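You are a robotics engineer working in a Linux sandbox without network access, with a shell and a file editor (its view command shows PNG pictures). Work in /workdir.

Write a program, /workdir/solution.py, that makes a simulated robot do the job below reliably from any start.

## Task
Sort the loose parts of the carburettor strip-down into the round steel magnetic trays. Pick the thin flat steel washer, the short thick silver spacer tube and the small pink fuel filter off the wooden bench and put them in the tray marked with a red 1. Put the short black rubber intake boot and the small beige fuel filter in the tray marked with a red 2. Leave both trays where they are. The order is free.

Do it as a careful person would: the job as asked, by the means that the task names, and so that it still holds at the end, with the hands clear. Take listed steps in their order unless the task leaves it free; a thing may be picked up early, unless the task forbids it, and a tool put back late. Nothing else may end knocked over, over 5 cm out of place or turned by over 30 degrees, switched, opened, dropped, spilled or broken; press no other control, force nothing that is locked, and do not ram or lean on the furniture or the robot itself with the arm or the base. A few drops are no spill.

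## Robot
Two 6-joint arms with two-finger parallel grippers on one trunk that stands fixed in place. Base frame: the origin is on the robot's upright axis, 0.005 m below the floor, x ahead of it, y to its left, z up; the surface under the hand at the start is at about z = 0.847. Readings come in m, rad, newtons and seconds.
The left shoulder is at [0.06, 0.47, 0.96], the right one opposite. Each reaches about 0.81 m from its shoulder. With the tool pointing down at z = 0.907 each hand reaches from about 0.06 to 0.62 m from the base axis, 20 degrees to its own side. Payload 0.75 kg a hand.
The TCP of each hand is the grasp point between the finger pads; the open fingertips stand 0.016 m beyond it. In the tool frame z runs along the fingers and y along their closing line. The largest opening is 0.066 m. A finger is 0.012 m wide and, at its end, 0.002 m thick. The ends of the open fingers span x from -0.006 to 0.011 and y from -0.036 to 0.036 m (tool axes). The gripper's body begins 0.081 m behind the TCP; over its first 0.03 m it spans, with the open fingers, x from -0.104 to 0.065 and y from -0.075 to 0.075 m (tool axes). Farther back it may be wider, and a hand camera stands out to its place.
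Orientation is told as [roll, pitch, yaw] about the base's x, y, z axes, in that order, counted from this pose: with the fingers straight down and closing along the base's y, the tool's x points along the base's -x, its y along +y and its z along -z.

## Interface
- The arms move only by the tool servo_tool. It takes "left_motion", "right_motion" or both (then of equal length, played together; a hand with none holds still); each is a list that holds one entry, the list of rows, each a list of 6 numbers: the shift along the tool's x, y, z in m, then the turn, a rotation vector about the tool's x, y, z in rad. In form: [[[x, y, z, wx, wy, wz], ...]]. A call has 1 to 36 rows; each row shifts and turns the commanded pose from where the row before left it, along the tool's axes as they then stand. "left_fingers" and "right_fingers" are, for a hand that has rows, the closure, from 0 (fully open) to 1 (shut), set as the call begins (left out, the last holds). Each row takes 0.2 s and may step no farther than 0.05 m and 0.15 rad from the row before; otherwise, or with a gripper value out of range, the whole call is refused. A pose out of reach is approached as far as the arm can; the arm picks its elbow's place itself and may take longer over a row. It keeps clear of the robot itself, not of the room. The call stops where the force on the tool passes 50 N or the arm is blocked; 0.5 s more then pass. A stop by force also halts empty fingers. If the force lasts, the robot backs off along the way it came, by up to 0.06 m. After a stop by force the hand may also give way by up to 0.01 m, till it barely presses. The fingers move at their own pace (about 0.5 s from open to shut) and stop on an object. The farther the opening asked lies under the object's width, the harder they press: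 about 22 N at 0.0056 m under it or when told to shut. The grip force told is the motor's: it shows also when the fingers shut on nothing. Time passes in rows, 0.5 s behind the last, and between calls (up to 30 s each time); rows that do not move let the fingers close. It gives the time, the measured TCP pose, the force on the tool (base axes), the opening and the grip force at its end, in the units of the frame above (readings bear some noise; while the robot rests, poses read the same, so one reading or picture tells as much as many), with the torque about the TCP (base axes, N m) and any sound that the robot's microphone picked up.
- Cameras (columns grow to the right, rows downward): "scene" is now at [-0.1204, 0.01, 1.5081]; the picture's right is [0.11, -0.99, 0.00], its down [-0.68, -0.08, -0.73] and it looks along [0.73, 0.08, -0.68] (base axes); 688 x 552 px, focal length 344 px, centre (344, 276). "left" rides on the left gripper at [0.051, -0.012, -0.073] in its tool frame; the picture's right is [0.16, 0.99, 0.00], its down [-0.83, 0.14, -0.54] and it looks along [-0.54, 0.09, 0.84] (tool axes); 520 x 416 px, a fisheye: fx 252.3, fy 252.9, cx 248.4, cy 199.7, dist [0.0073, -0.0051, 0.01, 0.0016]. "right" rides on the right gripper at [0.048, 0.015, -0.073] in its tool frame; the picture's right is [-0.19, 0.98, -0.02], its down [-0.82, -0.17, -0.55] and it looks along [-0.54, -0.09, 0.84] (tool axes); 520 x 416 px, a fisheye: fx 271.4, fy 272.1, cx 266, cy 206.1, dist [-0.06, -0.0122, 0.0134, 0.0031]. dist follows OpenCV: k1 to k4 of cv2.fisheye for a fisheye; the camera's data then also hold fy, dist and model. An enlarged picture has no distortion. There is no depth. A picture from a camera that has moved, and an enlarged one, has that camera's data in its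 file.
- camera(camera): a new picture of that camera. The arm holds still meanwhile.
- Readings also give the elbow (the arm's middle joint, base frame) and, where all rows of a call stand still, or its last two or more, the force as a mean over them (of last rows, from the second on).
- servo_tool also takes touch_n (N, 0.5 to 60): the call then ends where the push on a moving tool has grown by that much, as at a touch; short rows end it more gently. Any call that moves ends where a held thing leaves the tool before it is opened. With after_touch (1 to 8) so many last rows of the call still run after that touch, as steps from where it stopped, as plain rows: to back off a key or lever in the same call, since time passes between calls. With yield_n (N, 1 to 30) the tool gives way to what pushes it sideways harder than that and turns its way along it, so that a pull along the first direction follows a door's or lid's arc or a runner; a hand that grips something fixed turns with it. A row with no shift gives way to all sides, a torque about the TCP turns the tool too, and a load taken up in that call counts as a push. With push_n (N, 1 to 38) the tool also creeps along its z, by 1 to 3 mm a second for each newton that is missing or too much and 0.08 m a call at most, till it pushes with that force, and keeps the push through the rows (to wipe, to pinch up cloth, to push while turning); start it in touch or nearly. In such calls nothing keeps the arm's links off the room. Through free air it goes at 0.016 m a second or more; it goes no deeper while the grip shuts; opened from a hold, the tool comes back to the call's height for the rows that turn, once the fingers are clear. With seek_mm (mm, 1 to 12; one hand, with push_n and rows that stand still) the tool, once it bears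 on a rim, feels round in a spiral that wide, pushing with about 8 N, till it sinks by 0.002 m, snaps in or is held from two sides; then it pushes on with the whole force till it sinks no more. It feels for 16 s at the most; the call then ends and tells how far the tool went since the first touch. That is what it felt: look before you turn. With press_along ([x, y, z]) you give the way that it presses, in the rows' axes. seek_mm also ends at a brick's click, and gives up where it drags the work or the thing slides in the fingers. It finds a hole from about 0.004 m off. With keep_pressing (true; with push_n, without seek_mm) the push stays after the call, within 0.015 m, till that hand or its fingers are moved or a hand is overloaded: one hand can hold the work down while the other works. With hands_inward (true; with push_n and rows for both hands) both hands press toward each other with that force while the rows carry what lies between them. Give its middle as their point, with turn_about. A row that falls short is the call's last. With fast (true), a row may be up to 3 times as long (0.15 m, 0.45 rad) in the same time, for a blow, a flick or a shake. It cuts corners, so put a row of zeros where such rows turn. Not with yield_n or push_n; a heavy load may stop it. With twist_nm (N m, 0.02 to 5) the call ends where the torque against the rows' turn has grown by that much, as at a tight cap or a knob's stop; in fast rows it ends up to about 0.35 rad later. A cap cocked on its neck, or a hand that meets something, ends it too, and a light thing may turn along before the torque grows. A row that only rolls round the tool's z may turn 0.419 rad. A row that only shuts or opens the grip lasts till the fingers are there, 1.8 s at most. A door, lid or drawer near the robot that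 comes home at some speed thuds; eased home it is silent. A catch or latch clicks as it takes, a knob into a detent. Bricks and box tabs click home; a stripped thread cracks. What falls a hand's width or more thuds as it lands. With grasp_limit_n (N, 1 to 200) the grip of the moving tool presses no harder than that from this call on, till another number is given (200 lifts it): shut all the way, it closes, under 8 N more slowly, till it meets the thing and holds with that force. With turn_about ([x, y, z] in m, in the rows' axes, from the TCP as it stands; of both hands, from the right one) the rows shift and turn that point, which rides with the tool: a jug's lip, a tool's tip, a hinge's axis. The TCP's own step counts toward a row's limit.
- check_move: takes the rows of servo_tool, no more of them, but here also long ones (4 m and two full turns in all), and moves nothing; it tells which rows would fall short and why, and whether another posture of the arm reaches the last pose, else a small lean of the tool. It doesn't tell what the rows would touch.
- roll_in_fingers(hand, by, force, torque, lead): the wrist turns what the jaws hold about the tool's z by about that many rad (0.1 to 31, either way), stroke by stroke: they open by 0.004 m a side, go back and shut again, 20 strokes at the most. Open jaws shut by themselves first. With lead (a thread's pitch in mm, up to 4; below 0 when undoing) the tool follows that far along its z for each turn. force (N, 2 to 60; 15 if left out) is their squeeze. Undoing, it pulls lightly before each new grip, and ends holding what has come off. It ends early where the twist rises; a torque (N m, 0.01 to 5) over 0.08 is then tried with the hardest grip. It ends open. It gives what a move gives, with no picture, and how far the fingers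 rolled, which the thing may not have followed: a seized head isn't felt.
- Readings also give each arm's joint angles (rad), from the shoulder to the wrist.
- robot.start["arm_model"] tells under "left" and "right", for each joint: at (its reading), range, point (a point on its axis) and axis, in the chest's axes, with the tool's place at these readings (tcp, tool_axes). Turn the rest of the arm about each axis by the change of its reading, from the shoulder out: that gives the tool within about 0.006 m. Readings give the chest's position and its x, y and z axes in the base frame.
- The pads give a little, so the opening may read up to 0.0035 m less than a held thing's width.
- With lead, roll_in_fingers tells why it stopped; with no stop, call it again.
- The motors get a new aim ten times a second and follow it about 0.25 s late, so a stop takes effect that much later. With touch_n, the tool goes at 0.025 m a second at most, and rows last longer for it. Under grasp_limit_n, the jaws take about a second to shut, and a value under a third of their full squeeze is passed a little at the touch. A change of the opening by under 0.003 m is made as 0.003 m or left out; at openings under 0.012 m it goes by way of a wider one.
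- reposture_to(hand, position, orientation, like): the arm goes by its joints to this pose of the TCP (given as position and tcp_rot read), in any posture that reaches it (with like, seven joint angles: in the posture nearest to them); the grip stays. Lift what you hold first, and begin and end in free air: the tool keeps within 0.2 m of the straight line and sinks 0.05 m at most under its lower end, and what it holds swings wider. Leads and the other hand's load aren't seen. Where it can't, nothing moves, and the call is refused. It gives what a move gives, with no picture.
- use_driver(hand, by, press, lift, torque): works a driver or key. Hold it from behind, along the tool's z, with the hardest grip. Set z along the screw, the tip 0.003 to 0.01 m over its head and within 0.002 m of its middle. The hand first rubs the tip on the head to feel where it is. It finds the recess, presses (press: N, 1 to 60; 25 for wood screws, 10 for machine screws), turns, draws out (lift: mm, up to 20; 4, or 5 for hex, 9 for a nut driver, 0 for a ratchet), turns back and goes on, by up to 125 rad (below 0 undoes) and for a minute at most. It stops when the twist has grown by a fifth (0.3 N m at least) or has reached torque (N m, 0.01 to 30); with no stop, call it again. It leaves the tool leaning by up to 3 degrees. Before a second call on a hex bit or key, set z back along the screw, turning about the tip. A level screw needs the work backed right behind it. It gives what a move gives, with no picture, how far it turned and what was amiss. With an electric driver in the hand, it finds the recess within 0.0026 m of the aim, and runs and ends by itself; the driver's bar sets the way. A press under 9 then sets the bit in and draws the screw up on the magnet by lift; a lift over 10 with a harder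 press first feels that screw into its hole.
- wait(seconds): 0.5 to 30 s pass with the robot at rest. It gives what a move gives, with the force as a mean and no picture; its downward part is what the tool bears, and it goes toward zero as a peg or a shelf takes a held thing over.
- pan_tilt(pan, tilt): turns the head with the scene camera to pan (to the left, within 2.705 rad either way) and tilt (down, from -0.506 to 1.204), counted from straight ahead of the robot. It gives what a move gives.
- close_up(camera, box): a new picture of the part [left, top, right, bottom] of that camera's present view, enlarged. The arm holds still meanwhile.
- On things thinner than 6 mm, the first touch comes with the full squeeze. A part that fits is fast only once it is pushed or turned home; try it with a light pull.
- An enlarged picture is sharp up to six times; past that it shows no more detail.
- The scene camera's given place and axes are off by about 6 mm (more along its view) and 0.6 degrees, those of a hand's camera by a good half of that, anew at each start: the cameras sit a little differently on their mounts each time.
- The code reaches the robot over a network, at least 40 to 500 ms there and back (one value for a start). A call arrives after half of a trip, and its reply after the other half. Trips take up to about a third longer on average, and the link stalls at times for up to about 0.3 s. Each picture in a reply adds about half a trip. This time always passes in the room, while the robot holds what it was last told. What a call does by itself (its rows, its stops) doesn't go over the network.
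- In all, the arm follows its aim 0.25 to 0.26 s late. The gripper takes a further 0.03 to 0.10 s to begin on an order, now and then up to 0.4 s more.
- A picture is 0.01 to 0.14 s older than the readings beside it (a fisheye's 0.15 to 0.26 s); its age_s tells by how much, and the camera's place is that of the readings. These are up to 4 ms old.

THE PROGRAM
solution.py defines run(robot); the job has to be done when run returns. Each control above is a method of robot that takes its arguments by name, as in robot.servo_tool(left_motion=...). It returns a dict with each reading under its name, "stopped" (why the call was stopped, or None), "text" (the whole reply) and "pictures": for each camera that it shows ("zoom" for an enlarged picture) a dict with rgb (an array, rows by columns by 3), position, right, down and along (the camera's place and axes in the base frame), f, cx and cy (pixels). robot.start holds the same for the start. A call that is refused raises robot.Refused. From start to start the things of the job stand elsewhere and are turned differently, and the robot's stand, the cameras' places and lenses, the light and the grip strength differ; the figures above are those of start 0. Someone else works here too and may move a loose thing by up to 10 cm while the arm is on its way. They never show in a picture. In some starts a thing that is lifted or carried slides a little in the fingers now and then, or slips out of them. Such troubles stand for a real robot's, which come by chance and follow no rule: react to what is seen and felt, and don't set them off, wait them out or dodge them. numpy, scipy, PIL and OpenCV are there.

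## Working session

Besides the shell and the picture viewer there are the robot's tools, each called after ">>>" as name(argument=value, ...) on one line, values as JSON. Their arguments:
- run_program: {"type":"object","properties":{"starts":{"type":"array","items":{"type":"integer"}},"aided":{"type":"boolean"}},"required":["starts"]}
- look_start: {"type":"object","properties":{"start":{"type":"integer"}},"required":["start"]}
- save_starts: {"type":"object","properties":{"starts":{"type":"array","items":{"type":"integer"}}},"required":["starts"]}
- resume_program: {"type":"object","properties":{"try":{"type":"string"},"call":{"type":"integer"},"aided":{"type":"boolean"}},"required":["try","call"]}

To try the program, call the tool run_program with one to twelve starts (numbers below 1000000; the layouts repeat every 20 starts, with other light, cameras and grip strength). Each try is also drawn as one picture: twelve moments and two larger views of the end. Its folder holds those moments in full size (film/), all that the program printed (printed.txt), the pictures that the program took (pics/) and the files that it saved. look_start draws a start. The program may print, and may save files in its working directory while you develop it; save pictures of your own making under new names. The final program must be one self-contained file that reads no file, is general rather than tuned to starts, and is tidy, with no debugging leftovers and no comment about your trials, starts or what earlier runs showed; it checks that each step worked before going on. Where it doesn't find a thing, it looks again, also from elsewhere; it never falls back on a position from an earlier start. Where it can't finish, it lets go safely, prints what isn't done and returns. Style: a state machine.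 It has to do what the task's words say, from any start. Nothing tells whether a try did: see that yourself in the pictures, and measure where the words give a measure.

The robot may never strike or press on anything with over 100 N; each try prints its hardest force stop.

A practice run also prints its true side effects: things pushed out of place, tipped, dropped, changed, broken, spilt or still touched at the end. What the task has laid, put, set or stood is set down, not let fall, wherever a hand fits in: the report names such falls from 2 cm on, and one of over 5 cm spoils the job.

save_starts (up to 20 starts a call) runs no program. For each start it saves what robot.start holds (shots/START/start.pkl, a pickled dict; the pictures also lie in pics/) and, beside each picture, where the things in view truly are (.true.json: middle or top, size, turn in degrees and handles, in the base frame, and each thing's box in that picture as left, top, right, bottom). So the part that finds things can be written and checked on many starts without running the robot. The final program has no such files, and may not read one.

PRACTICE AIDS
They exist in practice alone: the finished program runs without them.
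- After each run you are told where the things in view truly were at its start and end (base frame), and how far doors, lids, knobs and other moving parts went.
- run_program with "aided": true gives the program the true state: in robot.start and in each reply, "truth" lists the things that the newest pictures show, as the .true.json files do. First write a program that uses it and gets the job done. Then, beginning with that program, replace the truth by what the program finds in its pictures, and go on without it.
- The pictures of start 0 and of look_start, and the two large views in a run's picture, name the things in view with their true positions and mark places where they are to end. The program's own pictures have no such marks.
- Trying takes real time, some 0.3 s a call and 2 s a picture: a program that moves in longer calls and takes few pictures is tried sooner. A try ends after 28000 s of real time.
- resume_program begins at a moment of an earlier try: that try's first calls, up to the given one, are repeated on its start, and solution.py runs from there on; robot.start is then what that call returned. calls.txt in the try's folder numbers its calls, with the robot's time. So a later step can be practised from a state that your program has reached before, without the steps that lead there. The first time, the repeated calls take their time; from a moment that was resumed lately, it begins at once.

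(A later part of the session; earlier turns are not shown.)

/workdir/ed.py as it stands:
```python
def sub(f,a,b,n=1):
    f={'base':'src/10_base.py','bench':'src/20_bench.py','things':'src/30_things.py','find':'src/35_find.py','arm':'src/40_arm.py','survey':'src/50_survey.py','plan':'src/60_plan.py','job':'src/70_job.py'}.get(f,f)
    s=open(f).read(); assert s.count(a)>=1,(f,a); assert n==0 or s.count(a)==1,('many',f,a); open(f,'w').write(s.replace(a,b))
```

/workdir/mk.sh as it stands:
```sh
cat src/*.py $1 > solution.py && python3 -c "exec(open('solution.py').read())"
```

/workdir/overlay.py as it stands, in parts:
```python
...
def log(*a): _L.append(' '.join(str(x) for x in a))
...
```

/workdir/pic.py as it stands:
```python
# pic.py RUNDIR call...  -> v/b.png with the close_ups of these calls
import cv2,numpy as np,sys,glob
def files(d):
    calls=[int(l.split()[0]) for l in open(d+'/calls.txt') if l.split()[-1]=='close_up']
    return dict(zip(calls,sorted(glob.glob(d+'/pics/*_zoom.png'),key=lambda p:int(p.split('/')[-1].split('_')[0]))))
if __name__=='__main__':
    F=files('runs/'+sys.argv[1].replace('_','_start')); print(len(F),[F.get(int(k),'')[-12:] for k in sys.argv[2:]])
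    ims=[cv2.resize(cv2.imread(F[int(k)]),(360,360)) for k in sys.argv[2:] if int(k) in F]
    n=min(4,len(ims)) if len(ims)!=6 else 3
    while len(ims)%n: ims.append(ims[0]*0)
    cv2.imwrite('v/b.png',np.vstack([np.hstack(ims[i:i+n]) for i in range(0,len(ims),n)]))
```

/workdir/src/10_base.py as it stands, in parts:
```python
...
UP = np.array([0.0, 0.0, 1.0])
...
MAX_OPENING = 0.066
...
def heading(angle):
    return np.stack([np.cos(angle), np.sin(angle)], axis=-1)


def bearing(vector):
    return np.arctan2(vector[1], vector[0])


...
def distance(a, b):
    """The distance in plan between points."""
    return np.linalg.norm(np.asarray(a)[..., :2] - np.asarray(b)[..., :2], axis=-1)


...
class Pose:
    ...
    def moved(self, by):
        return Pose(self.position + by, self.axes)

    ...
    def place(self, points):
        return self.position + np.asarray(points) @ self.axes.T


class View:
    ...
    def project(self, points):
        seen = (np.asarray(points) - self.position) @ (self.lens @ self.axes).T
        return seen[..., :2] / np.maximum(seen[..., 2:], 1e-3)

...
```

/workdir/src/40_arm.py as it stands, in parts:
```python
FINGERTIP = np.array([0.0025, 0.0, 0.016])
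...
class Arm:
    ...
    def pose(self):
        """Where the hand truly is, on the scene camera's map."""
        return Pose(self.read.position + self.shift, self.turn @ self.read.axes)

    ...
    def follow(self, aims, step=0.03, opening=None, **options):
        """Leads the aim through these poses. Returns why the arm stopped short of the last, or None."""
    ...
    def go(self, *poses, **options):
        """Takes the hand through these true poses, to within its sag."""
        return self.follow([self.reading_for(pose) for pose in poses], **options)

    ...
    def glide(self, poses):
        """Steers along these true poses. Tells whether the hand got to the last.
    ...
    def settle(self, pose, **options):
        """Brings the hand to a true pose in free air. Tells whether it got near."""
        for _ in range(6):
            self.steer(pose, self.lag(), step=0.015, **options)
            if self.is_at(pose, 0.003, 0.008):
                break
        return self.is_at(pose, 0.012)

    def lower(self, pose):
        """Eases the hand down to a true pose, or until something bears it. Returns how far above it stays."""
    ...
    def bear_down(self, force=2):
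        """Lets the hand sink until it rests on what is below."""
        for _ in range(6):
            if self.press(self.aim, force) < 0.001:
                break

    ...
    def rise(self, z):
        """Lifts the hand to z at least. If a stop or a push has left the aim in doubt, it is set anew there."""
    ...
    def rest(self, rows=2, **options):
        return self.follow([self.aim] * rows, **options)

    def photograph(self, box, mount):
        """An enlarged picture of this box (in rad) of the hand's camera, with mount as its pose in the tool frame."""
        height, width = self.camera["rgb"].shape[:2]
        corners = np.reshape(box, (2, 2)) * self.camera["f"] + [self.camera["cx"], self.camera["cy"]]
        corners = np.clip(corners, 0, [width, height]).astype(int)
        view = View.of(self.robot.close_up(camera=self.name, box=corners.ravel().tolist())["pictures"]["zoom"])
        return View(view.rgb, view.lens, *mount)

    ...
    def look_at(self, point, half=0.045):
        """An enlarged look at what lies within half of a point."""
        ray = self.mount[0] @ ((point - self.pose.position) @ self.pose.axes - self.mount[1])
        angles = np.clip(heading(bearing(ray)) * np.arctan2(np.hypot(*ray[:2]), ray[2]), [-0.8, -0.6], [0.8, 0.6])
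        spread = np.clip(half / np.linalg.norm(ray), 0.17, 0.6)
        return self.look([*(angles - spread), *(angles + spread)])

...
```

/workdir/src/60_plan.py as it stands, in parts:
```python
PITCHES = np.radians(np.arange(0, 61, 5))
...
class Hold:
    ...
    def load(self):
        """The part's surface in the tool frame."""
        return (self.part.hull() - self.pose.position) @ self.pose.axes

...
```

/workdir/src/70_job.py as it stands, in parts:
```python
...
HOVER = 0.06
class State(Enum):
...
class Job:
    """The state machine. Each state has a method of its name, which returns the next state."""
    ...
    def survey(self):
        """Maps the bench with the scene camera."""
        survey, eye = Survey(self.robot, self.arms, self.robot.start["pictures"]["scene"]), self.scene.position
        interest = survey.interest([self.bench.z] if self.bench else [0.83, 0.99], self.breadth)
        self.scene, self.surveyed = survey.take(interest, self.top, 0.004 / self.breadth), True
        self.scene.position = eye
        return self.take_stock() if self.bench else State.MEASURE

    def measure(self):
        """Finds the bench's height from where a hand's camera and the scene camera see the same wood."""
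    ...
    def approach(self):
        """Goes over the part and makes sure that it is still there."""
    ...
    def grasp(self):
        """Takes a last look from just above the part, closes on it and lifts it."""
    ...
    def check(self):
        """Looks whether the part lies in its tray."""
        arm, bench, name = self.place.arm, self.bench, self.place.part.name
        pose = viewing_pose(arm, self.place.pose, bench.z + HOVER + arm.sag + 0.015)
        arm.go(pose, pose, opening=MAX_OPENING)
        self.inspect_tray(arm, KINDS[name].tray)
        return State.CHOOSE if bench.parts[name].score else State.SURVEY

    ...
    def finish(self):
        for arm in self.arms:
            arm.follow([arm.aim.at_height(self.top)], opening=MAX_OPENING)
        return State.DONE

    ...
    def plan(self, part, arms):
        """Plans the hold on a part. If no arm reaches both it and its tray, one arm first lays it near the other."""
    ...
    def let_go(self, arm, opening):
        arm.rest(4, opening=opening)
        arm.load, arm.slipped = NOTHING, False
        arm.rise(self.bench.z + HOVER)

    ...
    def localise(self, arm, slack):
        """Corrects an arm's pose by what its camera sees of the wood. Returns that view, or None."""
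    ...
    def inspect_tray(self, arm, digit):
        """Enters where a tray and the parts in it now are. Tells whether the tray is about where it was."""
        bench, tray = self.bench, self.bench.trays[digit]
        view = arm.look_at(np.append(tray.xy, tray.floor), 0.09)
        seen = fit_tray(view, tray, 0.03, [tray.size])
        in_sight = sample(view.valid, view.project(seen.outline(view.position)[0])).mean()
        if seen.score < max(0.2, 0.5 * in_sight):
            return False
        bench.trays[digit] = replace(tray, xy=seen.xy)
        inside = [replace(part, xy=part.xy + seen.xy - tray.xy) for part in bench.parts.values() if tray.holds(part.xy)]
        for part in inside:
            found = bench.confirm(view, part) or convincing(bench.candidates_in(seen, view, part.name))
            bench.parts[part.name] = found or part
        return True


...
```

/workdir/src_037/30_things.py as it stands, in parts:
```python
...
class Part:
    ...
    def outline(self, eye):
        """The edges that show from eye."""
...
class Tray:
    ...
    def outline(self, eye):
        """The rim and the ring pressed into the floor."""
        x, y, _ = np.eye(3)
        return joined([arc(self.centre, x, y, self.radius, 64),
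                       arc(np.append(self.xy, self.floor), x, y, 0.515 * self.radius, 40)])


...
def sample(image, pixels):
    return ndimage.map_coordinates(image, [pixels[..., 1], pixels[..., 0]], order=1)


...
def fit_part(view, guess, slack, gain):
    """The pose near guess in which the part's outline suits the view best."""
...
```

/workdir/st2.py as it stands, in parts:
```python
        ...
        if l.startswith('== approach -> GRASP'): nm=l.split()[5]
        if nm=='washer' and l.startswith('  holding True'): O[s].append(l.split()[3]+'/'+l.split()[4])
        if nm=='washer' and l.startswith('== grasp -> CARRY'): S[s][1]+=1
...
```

View /workdir/v/b.png

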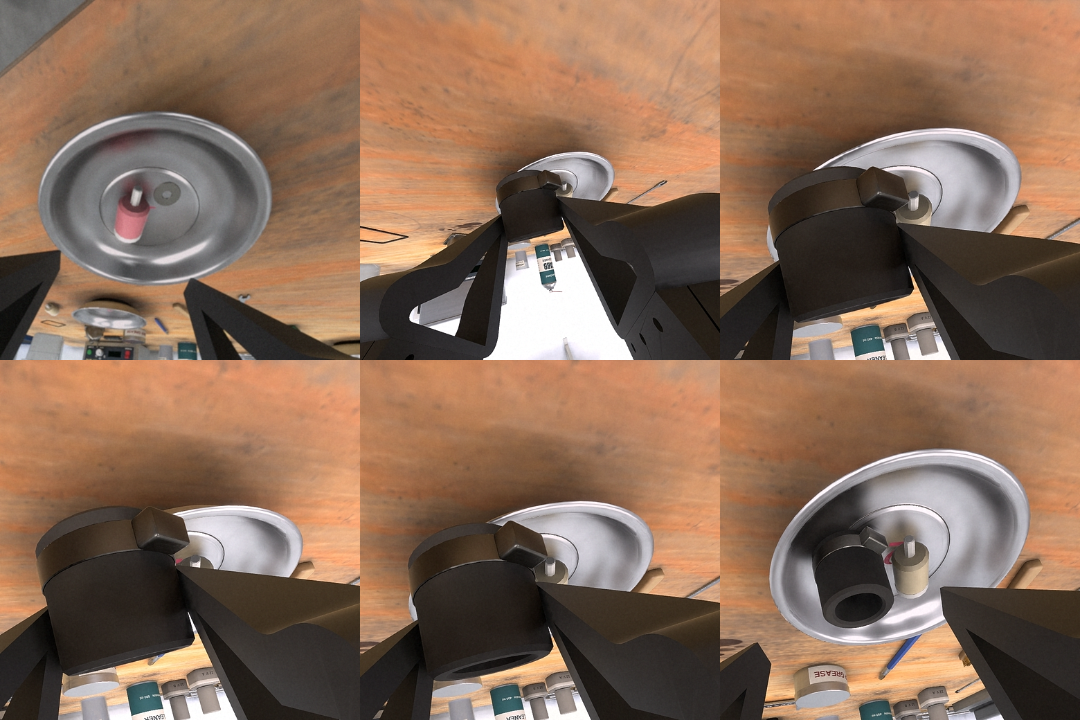

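```bash
cd /workdir && python3 - <<'E'
from ed import sub
sub('job','''        arm.go(pose, pose, opening=MAX_OPENING)
        self.inspect_tray(''','''        arm.go(pose, pose, opening=MAX_OPENING)
        self.localise(arm, 0.05)
        self.inspect_tray(''')
sub('job','''        if seen.score < max(0.2, 0.5 * in_sight):
            return False
''','''        unmoved = distance(seen.xy, tray.xy) < 0.008
        if seen.score < (max(0.08, 0.3 * in_sight) if unmoved else max(0.2, 0.5 * in_sight)):
            return False
''')
s=open('overlay.py').read()
s+='''
_ft=fit_tray
def fit_tray(view,guess,slack,sizes):
    r=_ft(view,guess,slack,sizes)
    if len(sizes)==1: log('  tray',f"score{r.score:.2f} sight{sample(view.valid, view.project(r.outline(view.position)[0])).mean():.2f} d{distance(r.xy,guess.xy)*1e3:.0f} size{r.size/guess.size:.3f}")
    return r
'''
open('overlay.py','w').write(s)
E
cat > exp10.py <<'E'

# retention of the washer over real carries: pinch, carry out and back at carrying height, set down
def run(robot):
    global PINCH_FORCE
    j=Job(robot); out=[]
    try:
        j.survey(); j.measure(); B=j.bench
        for force in FORCES:
            PINCH_FORCE=force; j.rolls=cycle([0]); j.approaches.clear()
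            s=State.CHOOSE
            for _ in range(4):
                if 'washer' not in B.parts: j.survey()
                if s is not State.GRASP and 'washer' in B.parts: j.plan(B.parts['washer'],j.arms); s=j.approach()
            if s is not State.GRASP: out.append('gone'); break
            a=j.grip.arm; s=j.grasp(); res='MISS'; w=a.opening
            if s is State.CARRY:
                g=j.grip; t=a.reply['t']; up=g.pose.moved(0.02*UP); side=0.04*g.pose.axes[:,1]
                ok=a.glide([up,up.moved(side),up.moved(-0.03*g.pose.axes[:,0]),up]); res=f"LOST@{a.reply['t']-t:.0f}"
                if ok and a.opening>0.005:
                    res='ok'; a.settle(g.pose.moved(0.015*UP)); a.lower(g.pose.moved(0.003*UP))
                    if a.opening<0.005: res='LOSTlow'
                    a.bear_down(); B.parts['washer']=g.part
                else: a.rise(B.z+HOVER)
                j.let_go(a,g.opening)
            out.append(f"{force}:{w*1e3:.1f}:{res}")
    except Exception: print(traceback.format_exc()[-900:])
    j.finish()
    open('log.txt','w').write('\n'.join(_L)); print(' '.join(out))
FORCES=[20,12,40]*4
E
sh mk.sh "overlay.py exp10.py"
```

```text
(no output)
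```

>>> run_program(starts=[71,74,75,49], aided=true)

```text
start 71: the program ran to its end; ended at 812 s after 646 calls; force stops 0; side effects: none; picture: runs/044_start71/film.png
truly, at the start (base frame, m): steel washer middle [0.548, 0.366, 0.969], turned -100.0 degrees; magnetic tray 1 top [0.381, 0.199, 0.98], turned 155.0 degrees; intake boot middle [0.353, 0.018, 0.988], turned 123.0 degrees; magnetic tray 2 top [0.617, 0.009, 0.98], turned -116.0 degrees; spacer middle [0.637, 0.394, 0.981], turned -64.0 degrees; fuel filter middle [0.589, 0.294, 0.98], turned 7.0 degrees; fuel filter middle [0.495, -0.178, 0.98], turned -48.0 degrees; magnetic tray middle [0.381, 0.199, 0.988], turned 155.0 degrees; measuring jug middle [0.654, -0.412, 1.04], turned -122.0 degrees; hardened old gasket middle [0.598, -0.255, 0.969]; jet spanner middle [0.688, 0.33, 0.97], turned 1.0 degrees
truly, at the end (base frame, m): steel washer middle [0.57, 0.424, 0.969], turned -72.0 degrees; magnetic tray 1 top [0.381, 0.199, 0.98], turned 155.0 degrees; intake boot middle [0.353, 0.018, 0.988], turned 123.0 degrees; magnetic tray 2 top [0.617, 0.009, 0.98], turned -116.0 degrees; spacer middle [0.637, 0.394, 0.981], turned -64.0 degrees; fuel filter middle [0.589, 0.294, 0.98], turned 7.0 degrees; fuel filter middle [0.495, -0.178, 0.98], turned -48.0 degrees; jet spanner middle [0.688, 0.33, 0.97], turned 1.0 degrees; magnetic tray middle [0.381, 0.199, 0.988], turned 155.0 degrees; brass brush middle [0.762, 0.264, 0.981], turned -1.0 degrees; cross-head screwdriver middle [0.905, 0.418, 0.982], turned 180.0 degrees; measuring jug middle [0.654, -0.412, 1.04], turned -122.0 degrees; flat screwdriver middle [0.91, 0.348, 0.982], turned 175.0 degrees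; float bowl middle [0.693, 0.75, 0.987], turned -86.0 degrees
truly, parts that move: fourth drain screw turns from 0 (shut) to 360 (open) degrees: 0 at the start, 0 to 0 on the way, 0 at the end; third drain screw turns from 0 (shut) to 360 (open) degrees: 0 at the start, 0 to 0 on the way, 0 at the end
20:18.3:ok 12:17.5:LOST@11 40:17.2:ok 20:17.3:LOST@14 12:17.5:ok 40:17.0:ok 20:17.2:ok 12:17.5:ok 40:17.0:ok 20:17.3:ok 12:17.5:ok 40:17.0:ok

start 74: the program ran to its end; ended at 715 s after 615 calls; force stops 0; side effects: none; picture: runs/044_start74/film.png
truly, at the start (base frame, m): steel washer middle [0.514, 0.187, 0.836], turned -132.0 degrees; magnetic tray 1 top [0.392, 0.152, 0.846], turned 27.0 degrees; intake boot middle [0.548, -0.09, 0.853], turned 161.0 degrees; magnetic tray 2 top [0.567, 0.029, 0.846], turned -89.0 degrees; spacer middle [0.392, 0.39, 0.846], turned -168.0 degrees; fuel filter middle [0.621, 0.302, 0.845], turned 57.0 degrees; fuel filter middle [0.581, -0.166, 0.845], turned 167.0 degrees; magnetic tray middle [0.392, 0.152, 0.852], turned 27.0 degrees; magnetic tray middle [0.567, 0.029, 0.851], turned -89.0 degrees; jet spanner middle [0.566, 0.214, 0.837], turned -24.0 degrees
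truly, at the end (base frame, m): steel washer middle [0.559, 0.164, 0.836], turned -144.0 degrees; magnetic tray 1 top [0.392, 0.152, 0.846], turned 27.0 degrees; intake boot middle [0.548, -0.09, 0.853], turned 161.0 degrees; magnetic tray 2 top [0.567, 0.029, 0.846], turned -89.0 degrees; spacer middle [0.392, 0.39, 0.846], turned -168.0 degrees; fuel filter middle [0.621, 0.302, 0.845], turned 57.0 degrees; fuel filter middle [0.581, -0.166, 0.845], turned 167.0 degrees; magnetic tray middle [0.392, 0.152, 0.852], turned 27.0 degrees; jet spanner middle [0.566, 0.214, 0.837], turned -24.0 degrees; magnetic tray middle [0.567, 0.029, 0.851], turned -89.0 degrees; grease brush middle [0.721, 0.092, 0.839], turned -1.0 degrees; brass brush middle [0.75, 0.183, 0.846], turned -4.0 degrees; measuring jug middle [0.594, -0.392, 0.907], turned -86.0 degrees; flat screwdriver middle [0.811, 0.286, 0.847], turned 179.0 degrees; cross-head screwdriver middle [0.802, 0.347, 0.847], turned -176.0 degrees
truly, parts that move: choke lever turns from 0 (shut) to 72 (open) degrees: -0 at the start, -0 to -0 on the way, -0 at the end; throttle lever turns from 0 (shut) to 55 (open) degrees: -0 at the start, -0 to -0 on the way, -0 at the end; fourth drain screw turns from 0 (shut) to 360 (open) degrees: 0 at the start, 0 to 0 on the way, 0 at the end; third drain screw turns from 0 (shut) to 360 (open) degrees: 0 at the start, 0 to 0 on the way, 0 at the end
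20:14.9:LOST@2 12:15.1:LOST@19 40:14.6:LOST@17 20:14.9:LOST@3 12:14.9:LOST@2 40:14.6:ok 20:14.6:LOST@1 12:15.1:LOST@2 40:14.6:ok 20:14.9:LOST@13 12:15.1:LOST@15 40:14.6:ok

start 75: the program ran to its end; ended at 742 s after 620 calls; force stops 0; side effects: none; picture: runs/044_start75/film.png
truly, at the start (base frame, m): steel washer middle [0.42, 0.188, 0.939], turned -105.0 degrees; magnetic tray 1 top [0.452, 0.041, 0.951], turned -17.0 degrees; intake boot middle [0.541, -0.215, 0.959], turned 25.0 degrees; magnetic tray 2 top [0.671, -0.06, 0.951], turned -84.0 degrees; spacer middle [0.442, 0.371, 0.951], turned 160.0 degrees; fuel filter middle [0.595, 0.263, 0.95], turned 103.0 degrees; fuel filter middle [0.661, -0.303, 0.95], turned 145.0 degrees; magnetic tray middle [0.452, 0.041, 0.958], turned -17.0 degrees
truly, at the end (base frame, m): steel washer middle [0.452, 0.171, 0.939], turned -105.0 degrees; magnetic tray 1 top [0.452, 0.041, 0.951], turned -17.0 degrees; intake boot middle [0.541, -0.215, 0.959], turned 25.0 degrees; magnetic tray 2 top [0.671, -0.06, 0.951], turned -84.0 degrees; spacer middle [0.442, 0.371, 0.951], turned 160.0 degrees; fuel filter middle [0.595, 0.263, 0.95], turned 103.0 degrees; fuel filter middle [0.661, -0.303, 0.95], turned 145.0 degrees; magnetic tray middle [0.452, 0.041, 0.958], turned -17.0 degrees; jet spanner middle [0.744, 0.199, 0.941], turned -43.0 degrees; magnetic tray middle [0.671, -0.06, 0.956], turned -84.0 degrees; brass brush middle [0.764, 0.102, 0.95], turned 19.0 degrees
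truly, parts that move: choke lever turns from 0 (shut) to 72 (open) degrees: -0 at the start, -0 to -0 on the way, -0 at the end; throttle lever turns from 0 (shut) to 55 (open) degrees: -0 at the start, -0 to -0 on the way, -0 at the end; third drain screw turns from 0 (shut) to 360 (open) degrees: 0 at the start, 0 to 0 on the way, 0 at the end; fourth drain screw turns from 0 (shut) to 360 (open) degrees: 0 at the start, 0 to 0 on the way, 0 at the end
20:16.8:ok 12:17.2:ok 40:16.5:ok 20:16.8:ok 12:17.2:ok 40:16.5:ok 20:16.8:ok 12:17.2:LOST@14 40:16.5:ok 20:16.5:ok 12:17.2:LOST@13 40:16.5:ok

start 49: the program ran to its end; ended at 736 s after 601 calls; force stops 0; side effects: none; picture: runs/044_start49/film.png
truly, at the start (base frame, m): steel washer middle [0.303, 0.151, 0.874], turned -4.0 degrees; magnetic tray 1 top [0.465, 0.07, 0.884], turned -85.0 degrees; intake boot middle [0.446, -0.067, 0.892], turned 28.0 degrees; magnetic tray 2 top [0.583, -0.046, 0.884], turned -85.0 degrees; spacer middle [0.483, 0.25, 0.885], turned -140.0 degrees; fuel filter middle [0.413, 0.294, 0.884], turned 112.0 degrees; fuel filter middle [0.431, -0.282, 0.884], turned 145.0 degrees; magnetic tray middle [0.465, 0.07, 0.891], turned -85.0 degrees; magnetic tray middle [0.583, -0.046, 0.889], turned -85.0 degrees; jet spanner middle [0.624, 0.224, 0.875], turned -20.0 degrees; brass brush middle [0.641, 0.128, 0.884], turned -10.0 degrees
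truly, at the end (base frame, m): steel washer middle [0.308, 0.133, 0.874], turned -30.0 degrees; magnetic tray 1 top [0.465, 0.07, 0.884], turned -85.0 degrees; intake boot middle [0.446, -0.067, 0.892], turned 28.0 degrees; magnetic tray 2 top [0.583, -0.046, 0.884], turned -85.0 degrees; spacer middle [0.483, 0.25, 0.885], turned -140.0 degrees; fuel filter middle [0.413, 0.294, 0.884], turned 112.0 degrees; fuel filter middle [0.431, -0.282, 0.884], turned 145.0 degrees; magnetic tray middle [0.465, 0.07, 0.891], turned -85.0 degrees; magnetic tray middle [0.583, -0.046, 0.889], turned -85.0 degrees; jet spanner middle [0.624, 0.224, 0.875], turned -20.0 degrees; brass brush middle [0.641, 0.128, 0.884], turned -10.0 degrees; measuring jug middle [0.699, -0.545, 0.941], turned -94.0 degrees
truly, parts that move: choke lever turns from 0 (shut) to 72 (open) degrees: -0 at the start, -0 to -0 on the way, -0 at the end; throttle lever turns from 0 (shut) to 55 (open) degrees: -0 at the start, -0 to -0 on the way, -0 at the end; fourth drain screw turns from 0 (shut) to 360 (open) degrees: 0 at the start, 0 to 0 on the way, 0 at the end; third drain screw turns from 0 (shut) to 360 (open) degrees: 0 at the start, 0 to 0 on the way, 0 at the end
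20:15.4:ok 12:15.7:ok 40:15.1:ok 20:15.4:LOST@2 12:15.7:ok 40:15.1:LOST@17 20:15.4:ok 12:15.7:LOST@2 40:15.1:LOST@22 20:15.4:LOST@2 12:15.7:ok 40:15.1:ok
```

```bash
cd /workdir; grep -h -A4 "holding True" runs/044_start74/log.txt runs/044_start49/log.txt | grep -e holding -e "^!! stop" -e glide | sed 's/stopped in //; s/(left hand): the held thing left the tool; the commanded p//; s/lift \[0 0 0 0\]//' | cut -c1-130 | paste -sd' ' | sed 's/  holding True/\n/g' | cut -c1-200
cat > exp11.py <<'E'

# film the washer in the fingers
def run(robot):
    global PINCH_FORCE
    j=Job(robot); out=[]; film=[]
    def shot(a,tag):
        ray=a.mount[0]@(FINGERTIP-a.mount[1]); ang=heading(bearing(ray))*np.arctan2(np.hypot(*ray[:2]),ray[2])
        v=a.photograph([*(ang-.17),*(ang+.17)],a.mount)
        film[-1].append((tag,a.reply['t'],a.opening,a.reply[a.name+'_grip_force'],a.pose.place(FINGERTIP)[2]-j.bench.z,a.pose.axes,cv2.imencode('.jpg',v.rgb,[1,97])[1],v.lens,v.axes,v.position))
        return a.opening>0.005
    try:
        j.survey(); j.measure(); B=j.bench
        for force in FORCES:
            PINCH_FORCE=force; j.rolls=cycle([0]); j.approaches.clear()
            s=State.CHOOSE
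            for _ in range(4):
                if 'washer' not in B.parts: j.survey()
                if s is not State.GRASP and 'washer' in B.parts: j.plan(B.parts['washer'],j.arms); s=j.approach()
            if s is not State.GRASP: out.append('gone'); break
            a=j.grip.arm; s=j.grasp(); res='MISS'; w=a.opening
            if s is State.CARRY:
                g=j.grip; t=a.reply['t']; film.append([]); shot(a,'pinch'); x,y,_=g.pose.axes.T
                steps=[('up',0.008*UP)]*5+[('rest',None)]*4+[('y',.02*y),('-y',-.02*y),('-x',-.02*x),('x',.02*x)]*2
                for tag,d in steps:
                    a.rest(20) if d is None else a.follow([a.aim.moved(d)]*2,step=0.025)
                    ok=shot(a,tag)
                    if not ok: break
                res=f"LOST@{tag}{len(film[-1])}"
                if ok:
                    res='ok'; a.settle(g.pose.moved(0.015*UP)); a.lower(g.pose.moved(0.003*UP))
                    a.bear_down(); B.parts['washer']=g.part
                else: a.rise(B.z+HOVER)
                j.let_go(a,g.opening)
            out.append(f"{force}:{w*1e3:.1f}:{res}")
    except Exception: print(traceback.format_exc()[-900:])
    j.finish()
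    open('log.txt','w').write('\n'.join(_L)); print(' '.join(out)); pickle.dump(film,open('held.pkl','wb'))
FORCES=[20,200,20,200,12,20]
E
sh mk.sh "overlay.py exp11.py"
```

```text
 71.8 0.0149 19.4 !! stop 73.5 row 2  [14.7, -8.8, 1.8]   glide False 4  first [-16.] err [0] 
 117.1 0.0151 9.8 !! stop 136.2 row 2  [19.4, -12.8, 5.1]   glide False 4  first [-17.8  -9.4  -3.5] err [ -1   0   1   1   1   1  16  10   0  -5   0   1   0   0   0 -18] 
 178.0 0.0146 33.0 !! stop 195.4 row 2  [17.1, -11.2, 4.5]   glide False 4  first [-12.1  -5.6] err [ -2  -1   0   2   2   2   6   1  -1   0   0   0   1 -20  -3] 
 236.2 0.0149 19.0 !! stop 238.9 row 2  [15.9, -11.0, 3.1]   glide False 4  first [-18.9  -7.1] err [0] 
 290.9 0.0149 10.1 !! stop 292.6 row 2  [16.7, -9.7, 2.4]   glide False 4  first [-8.9] err [0] 
 334.6 0.0146 32.8   glide True 4  first [-10.2  -2.7] err [ -1   0   1   1   1   1   2   1  -1   1   0  -1   0 -20  -8   0   4   1   0   0] 
 396.0 0.0146 19.1 !! stop 397.4 row 2  [15.9, -9.8, 2.3]   glide False 4  first [-8.1] err [0] 
 442.7 0.0151 10.4 !! stop 444.3 row 2  [15.3, -10.7, 2.9]   glide False 4  first [-7.1] err [0] 
 495.4 0.0146 33.4   glide True 4  first [-14.4  -6.7] err [  0   1   1   1   1   1   5   0   0   0   0  -1  -1 -10  -2  -9  -6   1   4   1   0   0   
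 564.0 0.0149 19.9 !! stop 577.2 row 2  [11.4, -8.1, 1.9]   glide False 4  first [-7.3] err [ -3   0   2   1   1   1  -2   0   0   0 -20  -6] 
 627.6 0.0151 9.9 !! stop 642.9 row 2  [19.6, -13.2, 3.0]   glide False 4  first [-12.8  -2.5] err [ -2   1   1   1   1   1   3   0   0   0  -1   1 -10] 
 686.1 0.0146 33.7   glide True 4  first [-8.2 -2.6] err [  2   1   0   0   0   0  -1  -1   1 -16  -2] 
 67.3 0.0154 19.1   glide True 4  first [-16.4  -4.9] err [ 0  1  1  1  1  1  6  5 -1 -2 -1  0  0  0 -9 -4  0  4  0  0] 
 125.3 0.0157 10.3   glide True 4  first [-14.8  -4.4] err [ 0  0  1  1  1  1  7  7  2 -3 -2  0  0  0  0 -8 -5  0  2  0  0] 
 183.1 0.0151 33.0   glide True 4  first [-16.1  -4.6] err [  1   1   2   1   1   1   7   3  -1  -2   0   0   0   0 -12  -4   1   4   1   1] 
 241.0 0.0154 20.3 !! stop 242.6 row 2  [2.0, -4.3, 1.9]   glide False 4  first [-13.2] err [0] 
 289.1 0.0157 10.1   glide True 4  first [-16.2  -4.5] err [  0   0   0   1   1   1   9   3   1  -2  -1   0   0  -1 -11  -4   1   5   1   0] 
 345.5 0.0151 33.2 !! stop 362.1 row 2  [1.1, -1.9, 1.0]   glide False 4  first [-15.3  -4.9] err [  0   1   2   1   2   2   8   2  -1  -1   0   0   1 -11] 
 406.9 0.0154 19.4   glide True 4  first [-16.   -7.4] err [  1   1   1   1   1   1   8   4  -1  -1   0   0   0   0 -12  -4   0   4   0   0] 
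 464.0 0.0157 9.9 !! stop 465.8 row 2  [-3.8, 5.4, -1.0]   glide False 4  first [-17.3] err [0] 
 516.1 0.0151 33.6 !! stop 538.0 row 2  [0.6, -1.0, 0.5]   glide False 4  first [-15.4  -4.8] err [ -1   1   1   1   1   1   9   4   1  -3  -3   1   0   0  -1   0 -10  -6   1] 
 583.1 0.0154 21.0 !! stop 585.6 row 1  [0.5, -1.2, 0.2]   glide False 4  first [-15.6  -8. ] err [0] 
 635.7 0.0157 9.9   glide True 4  first [-14.1  -6.7] err [  0   1   1   1   1   1   9   4   0  -3  -1   0  -1   0   0 -10  -6   0   5   0  -1   0   
 696.1 0.0151 32.9   glide True 4  first [-16.2  -7.4] err [  0   0   1   1   1   1   9   3  -1  -2   0   0   0   0 -13  -4   0   5   0   1]
```

>>> run_program(starts=[74,49], aided=true)

```text
start 74: the program ran to its end; ended at 464 s after 426 calls; force stops 0; side effects: steel washer was let fall 2 cm into its place; picture: runs/045_start74/film.png
truly, at the start (base frame, m): steel washer middle [0.514, 0.187, 0.836], turned -132.0 degrees; magnetic tray 1 top [0.392, 0.152, 0.846], turned 27.0 degrees; intake boot middle [0.548, -0.09, 0.853], turned 161.0 degrees; magnetic tray 2 top [0.567, 0.029, 0.846], turned -89.0 degrees; spacer middle [0.392, 0.39, 0.846], turned -168.0 degrees; fuel filter middle [0.621, 0.302, 0.845], turned 57.0 degrees; fuel filter middle [0.581, -0.166, 0.845], turned 167.0 degrees; magnetic tray middle [0.392, 0.152, 0.852], turned 27.0 degrees; magnetic tray middle [0.567, 0.029, 0.851], turned -89.0 degrees; jet spanner middle [0.566, 0.214, 0.837], turned -24.0 degrees
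truly, at the end (base frame, m): steel washer middle [0.547, 0.165, 0.836], turned -100.0 degrees; magnetic tray 1 top [0.392, 0.152, 0.846], turned 27.0 degrees; intake boot middle [0.548, -0.09, 0.853], turned 161.0 degrees; magnetic tray 2 top [0.567, 0.029, 0.846], turned -89.0 degrees; spacer middle [0.392, 0.39, 0.846], turned -168.0 degrees; fuel filter middle [0.621, 0.302, 0.845], turned 57.0 degrees; fuel filter middle [0.581, -0.166, 0.845], turned 167.0 degrees; magnetic tray middle [0.392, 0.152, 0.852], turned 27.0 degrees; jet spanner middle [0.566, 0.214, 0.837], turned -24.0 degrees; magnetic tray middle [0.567, 0.029, 0.851], turned -89.0 degrees; measuring jug middle [0.594, -0.392, 0.907], turned -86.0 degrees; grease brush middle [0.721, 0.092, 0.839], turned -1.0 degrees; brass brush middle [0.75, 0.183, 0.846], turned -4.0 degrees; flat screwdriver middle [0.811, 0.286, 0.847], turned 179.0 degrees; cross-head screwdriver middle [0.802, 0.347, 0.847], turned -176.0 degrees
truly, parts that move: choke lever turns from 0 (shut) to 72 (open) degrees: -0 at the start, -0 to -0 on the way, -0 at the end; throttle lever turns from 0 (shut) to 55 (open) degrees: -0 at the start, -0 to -0 on the way, -0 at the end; fourth drain screw turns from 0 (shut) to 360 (open) degrees: 0 at the start, 0 to 0 on the way, 0 at the end; third drain screw turns from 0 (shut) to 360 (open) degrees: 0 at the start, 0 to 0 on the way, 0 at the end
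20:14.9:LOST@x14 200:14.4:ok 20:14.9:LOST@x18 200:14.4:ok 12:15.1:LOST@x14 20:14.6:LOST@x14

start 49: the program ran to its end; ended at 428 s after 374 calls; force stops 0; side effects: none; picture: runs/045_start49/film.png
truly, at the start (base frame, m): steel washer middle [0.303, 0.151, 0.874], turned -4.0 degrees; magnetic tray 1 top [0.465, 0.07, 0.884], turned -85.0 degrees; intake boot middle [0.446, -0.067, 0.892], turned 28.0 degrees; magnetic tray 2 top [0.583, -0.046, 0.884], turned -85.0 degrees; spacer middle [0.483, 0.25, 0.885], turned -140.0 degrees; fuel filter middle [0.413, 0.294, 0.884], turned 112.0 degrees; fuel filter middle [0.431, -0.282, 0.884], turned 145.0 degrees; magnetic tray middle [0.465, 0.07, 0.891], turned -85.0 degrees; magnetic tray middle [0.583, -0.046, 0.889], turned -85.0 degrees; jet spanner middle [0.624, 0.224, 0.875], turned -20.0 degrees; brass brush middle [0.641, 0.128, 0.884], turned -10.0 degrees
truly, at the end (base frame, m): steel washer middle [0.295, 0.155, 0.874], turned 15.0 degrees; magnetic tray 1 top [0.465, 0.07, 0.884], turned -85.0 degrees; intake boot middle [0.446, -0.067, 0.892], turned 28.0 degrees; magnetic tray 2 top [0.583, -0.046, 0.884], turned -85.0 degrees; spacer middle [0.483, 0.25, 0.885], turned -140.0 degrees; fuel filter middle [0.413, 0.294, 0.884], turned 112.0 degrees; fuel filter middle [0.431, -0.282, 0.884], turned 145.0 degrees; magnetic tray middle [0.465, 0.07, 0.891], turned -85.0 degrees; jet spanner middle [0.624, 0.224, 0.875], turned -20.0 degrees; measuring jug middle [0.699, -0.545, 0.941], turned -94.0 degrees; magnetic tray middle [0.583, -0.046, 0.889], turned -85.0 degrees; brass brush middle [0.641, 0.128, 0.884], turned -10.0 degrees
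truly, parts that move: choke lever turns from 0 (shut) to 72 (open) degrees: -0 at the start, -0 to -0 on the way, -0 at the end; throttle lever turns from 0 (shut) to 55 (open) degrees: -0 at the start, -0 to -0 on the way, -0 at the end; fourth drain screw turns from 0 (shut) to 360 (open) degrees: 0 at the start, 0 to 0 on the way, 0 at the end; third drain screw turns from 0 (shut) to 360 (open) degrees: 0 at the start, 0 to 0 on the way, 0 at the end
20:15.4:ok 200:15.1:ok 20:15.4:LOST@x14 200:15.1:LOST@up6 12:15.7:LOST@rest8 20:15.4:ok
```

```bash
cd /workdir && cat > hf.py <<'E'
import pickle,cv2,numpy as np,sys
rows=[]; cols=[int(c) for c in sys.argv[1].split(',')]
for d in sys.argv[2:]:
  for f in pickle.load(open('runs/'+d.replace('_','_start')+'/held.pkl','rb')):
    print(' '.join(f"{s[0]}:{s[4]*1e3:.0f}" for s in f),'| g',f[0][3],'w',' '.join(sorted({f'{s[2]*1e3:.1f}' for s in f})))
    r=[]
    for k in cols:
        if k<len(f):
            im=cv2.imdecode(f[k][6],1)[...,::-1]; im=cv2.resize(im[70:450,50:470],(166,150),interpolation=cv2.INTER_AREA); cv2.putText(im,f"{k}{f[k][0]} {f[k][4]*1e3:.0f} g{f[k][3]:.0f}",(2,12),0,.42,(255,255,255),1)
        else: im=np.zeros((150,166,3),np.uint8)
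        r.append(im)
    rows.append(np.hstack(r))
cv2.imwrite('v/b.png',np.vstack(rows))
E
python3 hf.py 0,1,2,3,4,5,9,12,13 045_74 045_49
```

```text
pinch:0 up:0 up:1 up:5 up:9 up:14 rest:14 rest:14 rest:14 rest:14 y:14 -y:20 -x:34 x:13 | g 18.9 w 0.0 14.9
pinch:-0 up:1 up:4 up:8 up:12 up:15 rest:16 rest:16 rest:16 rest:16 y:29 -y:22 -x:33 x:12 y:21 -y:12 -x:33 x:12 | g 33.2 w 14.4
pinch:-0 up:0 up:3 up:7 up:12 up:17 rest:18 rest:18 rest:18 rest:18 y:32 -y:21 -x:33 x:12 y:22 -y:13 -x:33 x:12 | g 19.3 w 0.0 14.9
pinch:-0 up:0 up:4 up:9 up:13 up:19 rest:19 rest:19 rest:19 rest:19 y:21 -y:21 -x:29 x:7 y:7 -y:7 -x:29 x:7 | g 32.7 w 14.4
pinch:0 up:0 up:4 up:7 up:11 up:16 rest:16 rest:16 rest:16 rest:16 y:18 -y:19 -x:33 x:12 | g 9.9 w 0.0 15.1
pinch:0 up:0 up:2 up:6 up:11 up:19 rest:19 rest:19 rest:19 rest:19 y:20 -y:20 -x:27 x:14 | g 18.7 w 0.0 14.6 14.9
pinch:-0 up:-0 up:1 up:5 up:12 up:20 rest:20 rest:20 rest:20 rest:20 y:21 -y:21 -x:33 x:22 y:22 -y:22 -x:33 x:25 | g 18.0 w 15.4
pinch:-0 up:-0 up:3 up:6 up:13 up:21 rest:21 rest:22 rest:22 rest:22 y:22 -y:22 -x:36 x:26 y:26 -y:26 -x:36 x:26 | g 33.0 w 15.1
pinch:-0 up:0 up:3 up:6 up:11 up:20 rest:20 rest:20 rest:20 rest:20 y:21 -y:22 -x:36 x:25 | g 20.6 w 0.0 15.4
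pinch:-0 up:-0 up:2 up:6 up:12 up:19 | g 33.0 w 0.0 15.1
pinch:-0 up:-0 up:0 up:5 up:12 up:20 rest:20 rest:21 | g 9.7 w 0.0 15.7
pinch:0 up:-0 up:2 up:7 up:13 up:22 rest:22 rest:22 rest:22 rest:22 y:22 -y:22 -x:33 x:23 y:24 -y:24 -x:34 x:26 | g 21.0 w 15.4
```

View /workdir/v/b.png

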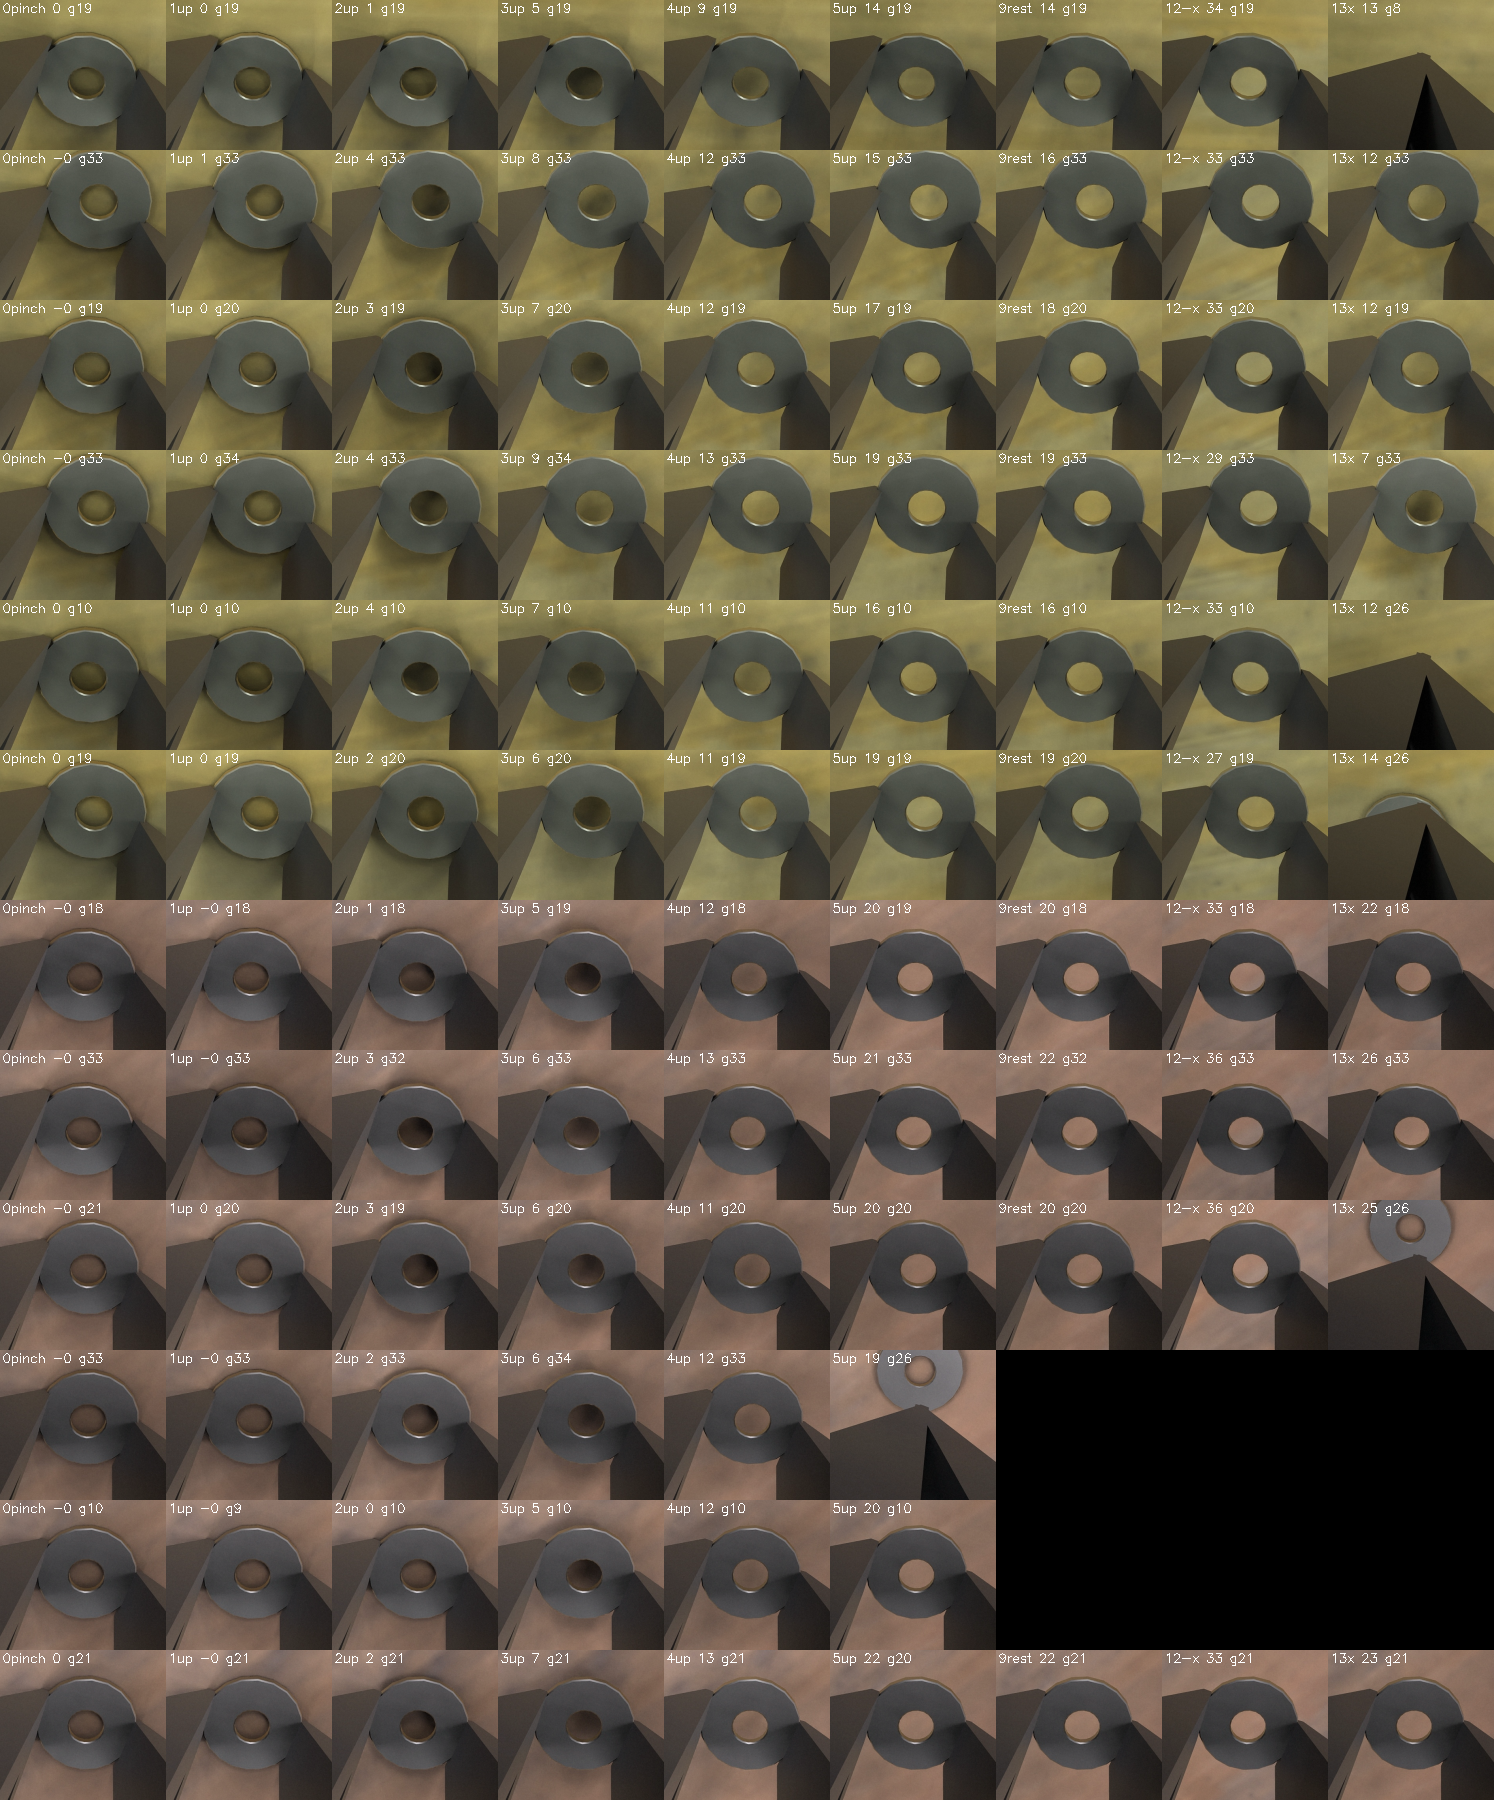

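```bash
cd /workdir; python3 - <<'E'
import json,glob
for n in (114,109,111,115):
    for f in glob.glob(f'shots/{n}/pics/*.true.json'):
        T=json.load(open(f)); T=T if isinstance(T,list) else T.get('things',T)
        w=[t for t in T if 'washer' in str(t)]
        if w: print(n,w[0]); break
E
grep -n '"washer"' src/30_things.py
cat > exp12.py <<'E'

# survival of the washer pinch over quick radial reversals
_gp=grip_point; _C={}
def grip_point(part,pitch): return _gp(part,pitch)+[(_C['x']-1)*1e-3*part.flat,0,0]
def run(robot):
    global PINCH_FORCE,PINCH_PRESS,PITCHES
    j=Job(robot); out=[]; film=[]
    def shot(a,tag):
        ray=a.mount[0]@(FINGERTIP-a.mount[1]); ang=heading(bearing(ray))*np.arctan2(np.hypot(*ray[:2]),ray[2])
        v=a.photograph([*(ang-.17),*(ang+.17)],a.mount)
        film[-1].append((tag,a.reply['t'],a.opening,a.reply[a.name+'_grip_force'],a.pose.place(FINGERTIP)[2]-j.bench.z,a.pose.axes,cv2.imencode('.jpg',v.rgb,[1,97])[1],v.lens,v.axes,v.position))
    try:
        j.survey(); j.measure(); B=j.bench; P0=PITCHES
        for case in CASES:
            _C.update(dict(x=1,force=20,press=8,step=25,roll=0,n=8),**case); c=_C
            PINCH_FORCE,PINCH_PRESS=c['force'],c['press']; j.rolls=cycle([-np.radians(c['roll'])]); j.approaches.clear()
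            s=State.CHOOSE
            for _ in range(4):
                if 'washer' not in B.parts: j.survey()
                if s is not State.GRASP and 'washer' in B.parts: j.plan(B.parts['washer'],j.arms); s=j.approach()
            if s is not State.GRASP: out.append('gone'); break
            a=j.grip.arm; s=j.grasp(); res='MISS'; w=a.opening; xs=''
            if s is State.CARRY:
                g=j.grip; film.append([]); shot(a,'pinch'); x,y,_=g.pose.axes.T; p=a.pose
                q=fit_part(a.look_at(g.part.centre,0.02),g.part,0.006,1); o=(q.centre-p.place(FINGERTIP))@p.axes*1e3
                xs=f"x{o[0]:.1f} r{np.degrees(p.axes[2,1]):.1f} p{-np.degrees(p.axes[2,0]):.1f}"
                if 'then' in case: a.rest(5,grasp_limit_n=case['then'])
                a.follow([a.aim.moved(0.04*UP)],step=0.003); res='L0' if a.opening<.005 else 'ok'
                for k in range(2*c['n']):
                    if res=='ok':
                        a.follow([a.aim.moved(.02*x*(1 if k%2 else -1))]*2,step=c['step']*1e-3)
                        if a.opening<.005 or a.slipped: res=f"L{k+1}"
                B.parts['washer']=g.part
                if res=='ok':
                    shot(a,'end'); a.settle(g.pose.moved(0.015*UP)); a.lower(g.pose.moved(0.003*UP))
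                    if a.opening<.005: res='okL'
                    a.bear_down()
                else: a.rise(B.z+HOVER)
                j.let_go(a,g.opening)
            out.append(f"{' '.join(f'{k}{v}' for k,v in case.items())} | {xs} w{w*1e3:.1f} {res}")
    except Exception: print(traceback.format_exc()[-900:])
    j.finish()
    open('log.txt','w').write('\n'.join(_L)); open('cases.txt','w').write('\n'.join(out)+'\n'); pickle.dump(film,open('held.pkl','wb'))
E
cat > cases.py <<'E'
CASES=[dict(force=f,x=x) for x in (1,-1.5,-4) for f in (20,200)]+[dict(step=4),dict(step=4,force=200),dict(force=200,press=20),dict(then=4)]
CASES*=2
E
sh mk.sh "overlay.py exp12.py cases.py"
```

```text
109 {'name': 'steel washer', 'centre': [0.303, 0.151, 0.874], 'size': [0.017, 0.017, 0.002], 'yaw': -4.0, 'tilt': 0, 'foot_top_z': [0.873, 0.875], 'box': [252, 297, 260, 304]}
111 {'name': 'steel washer', 'centre': [0.548, 0.366, 0.969], 'size': [0.019, 0.019, 0.002], 'yaw': -100.0, 'tilt': 0, 'foot_top_z': [0.968, 0.97]}
115 {'name': 'steel washer', 'centre': [0.421, 0.188, 0.939], 'size': [0.019, 0.019, 0.002], 'yaw': -105.0, 'tilt': 0, 'foot_top_z': [0.939, 0.94], 'box': [297, 267, 304, 272]}
26:    "washer": Kind("1", 0.0016, 0.009, (0.0, -0.06), (-0.7, 0.9), (UPRIGHT,), bore=0.0033),
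```

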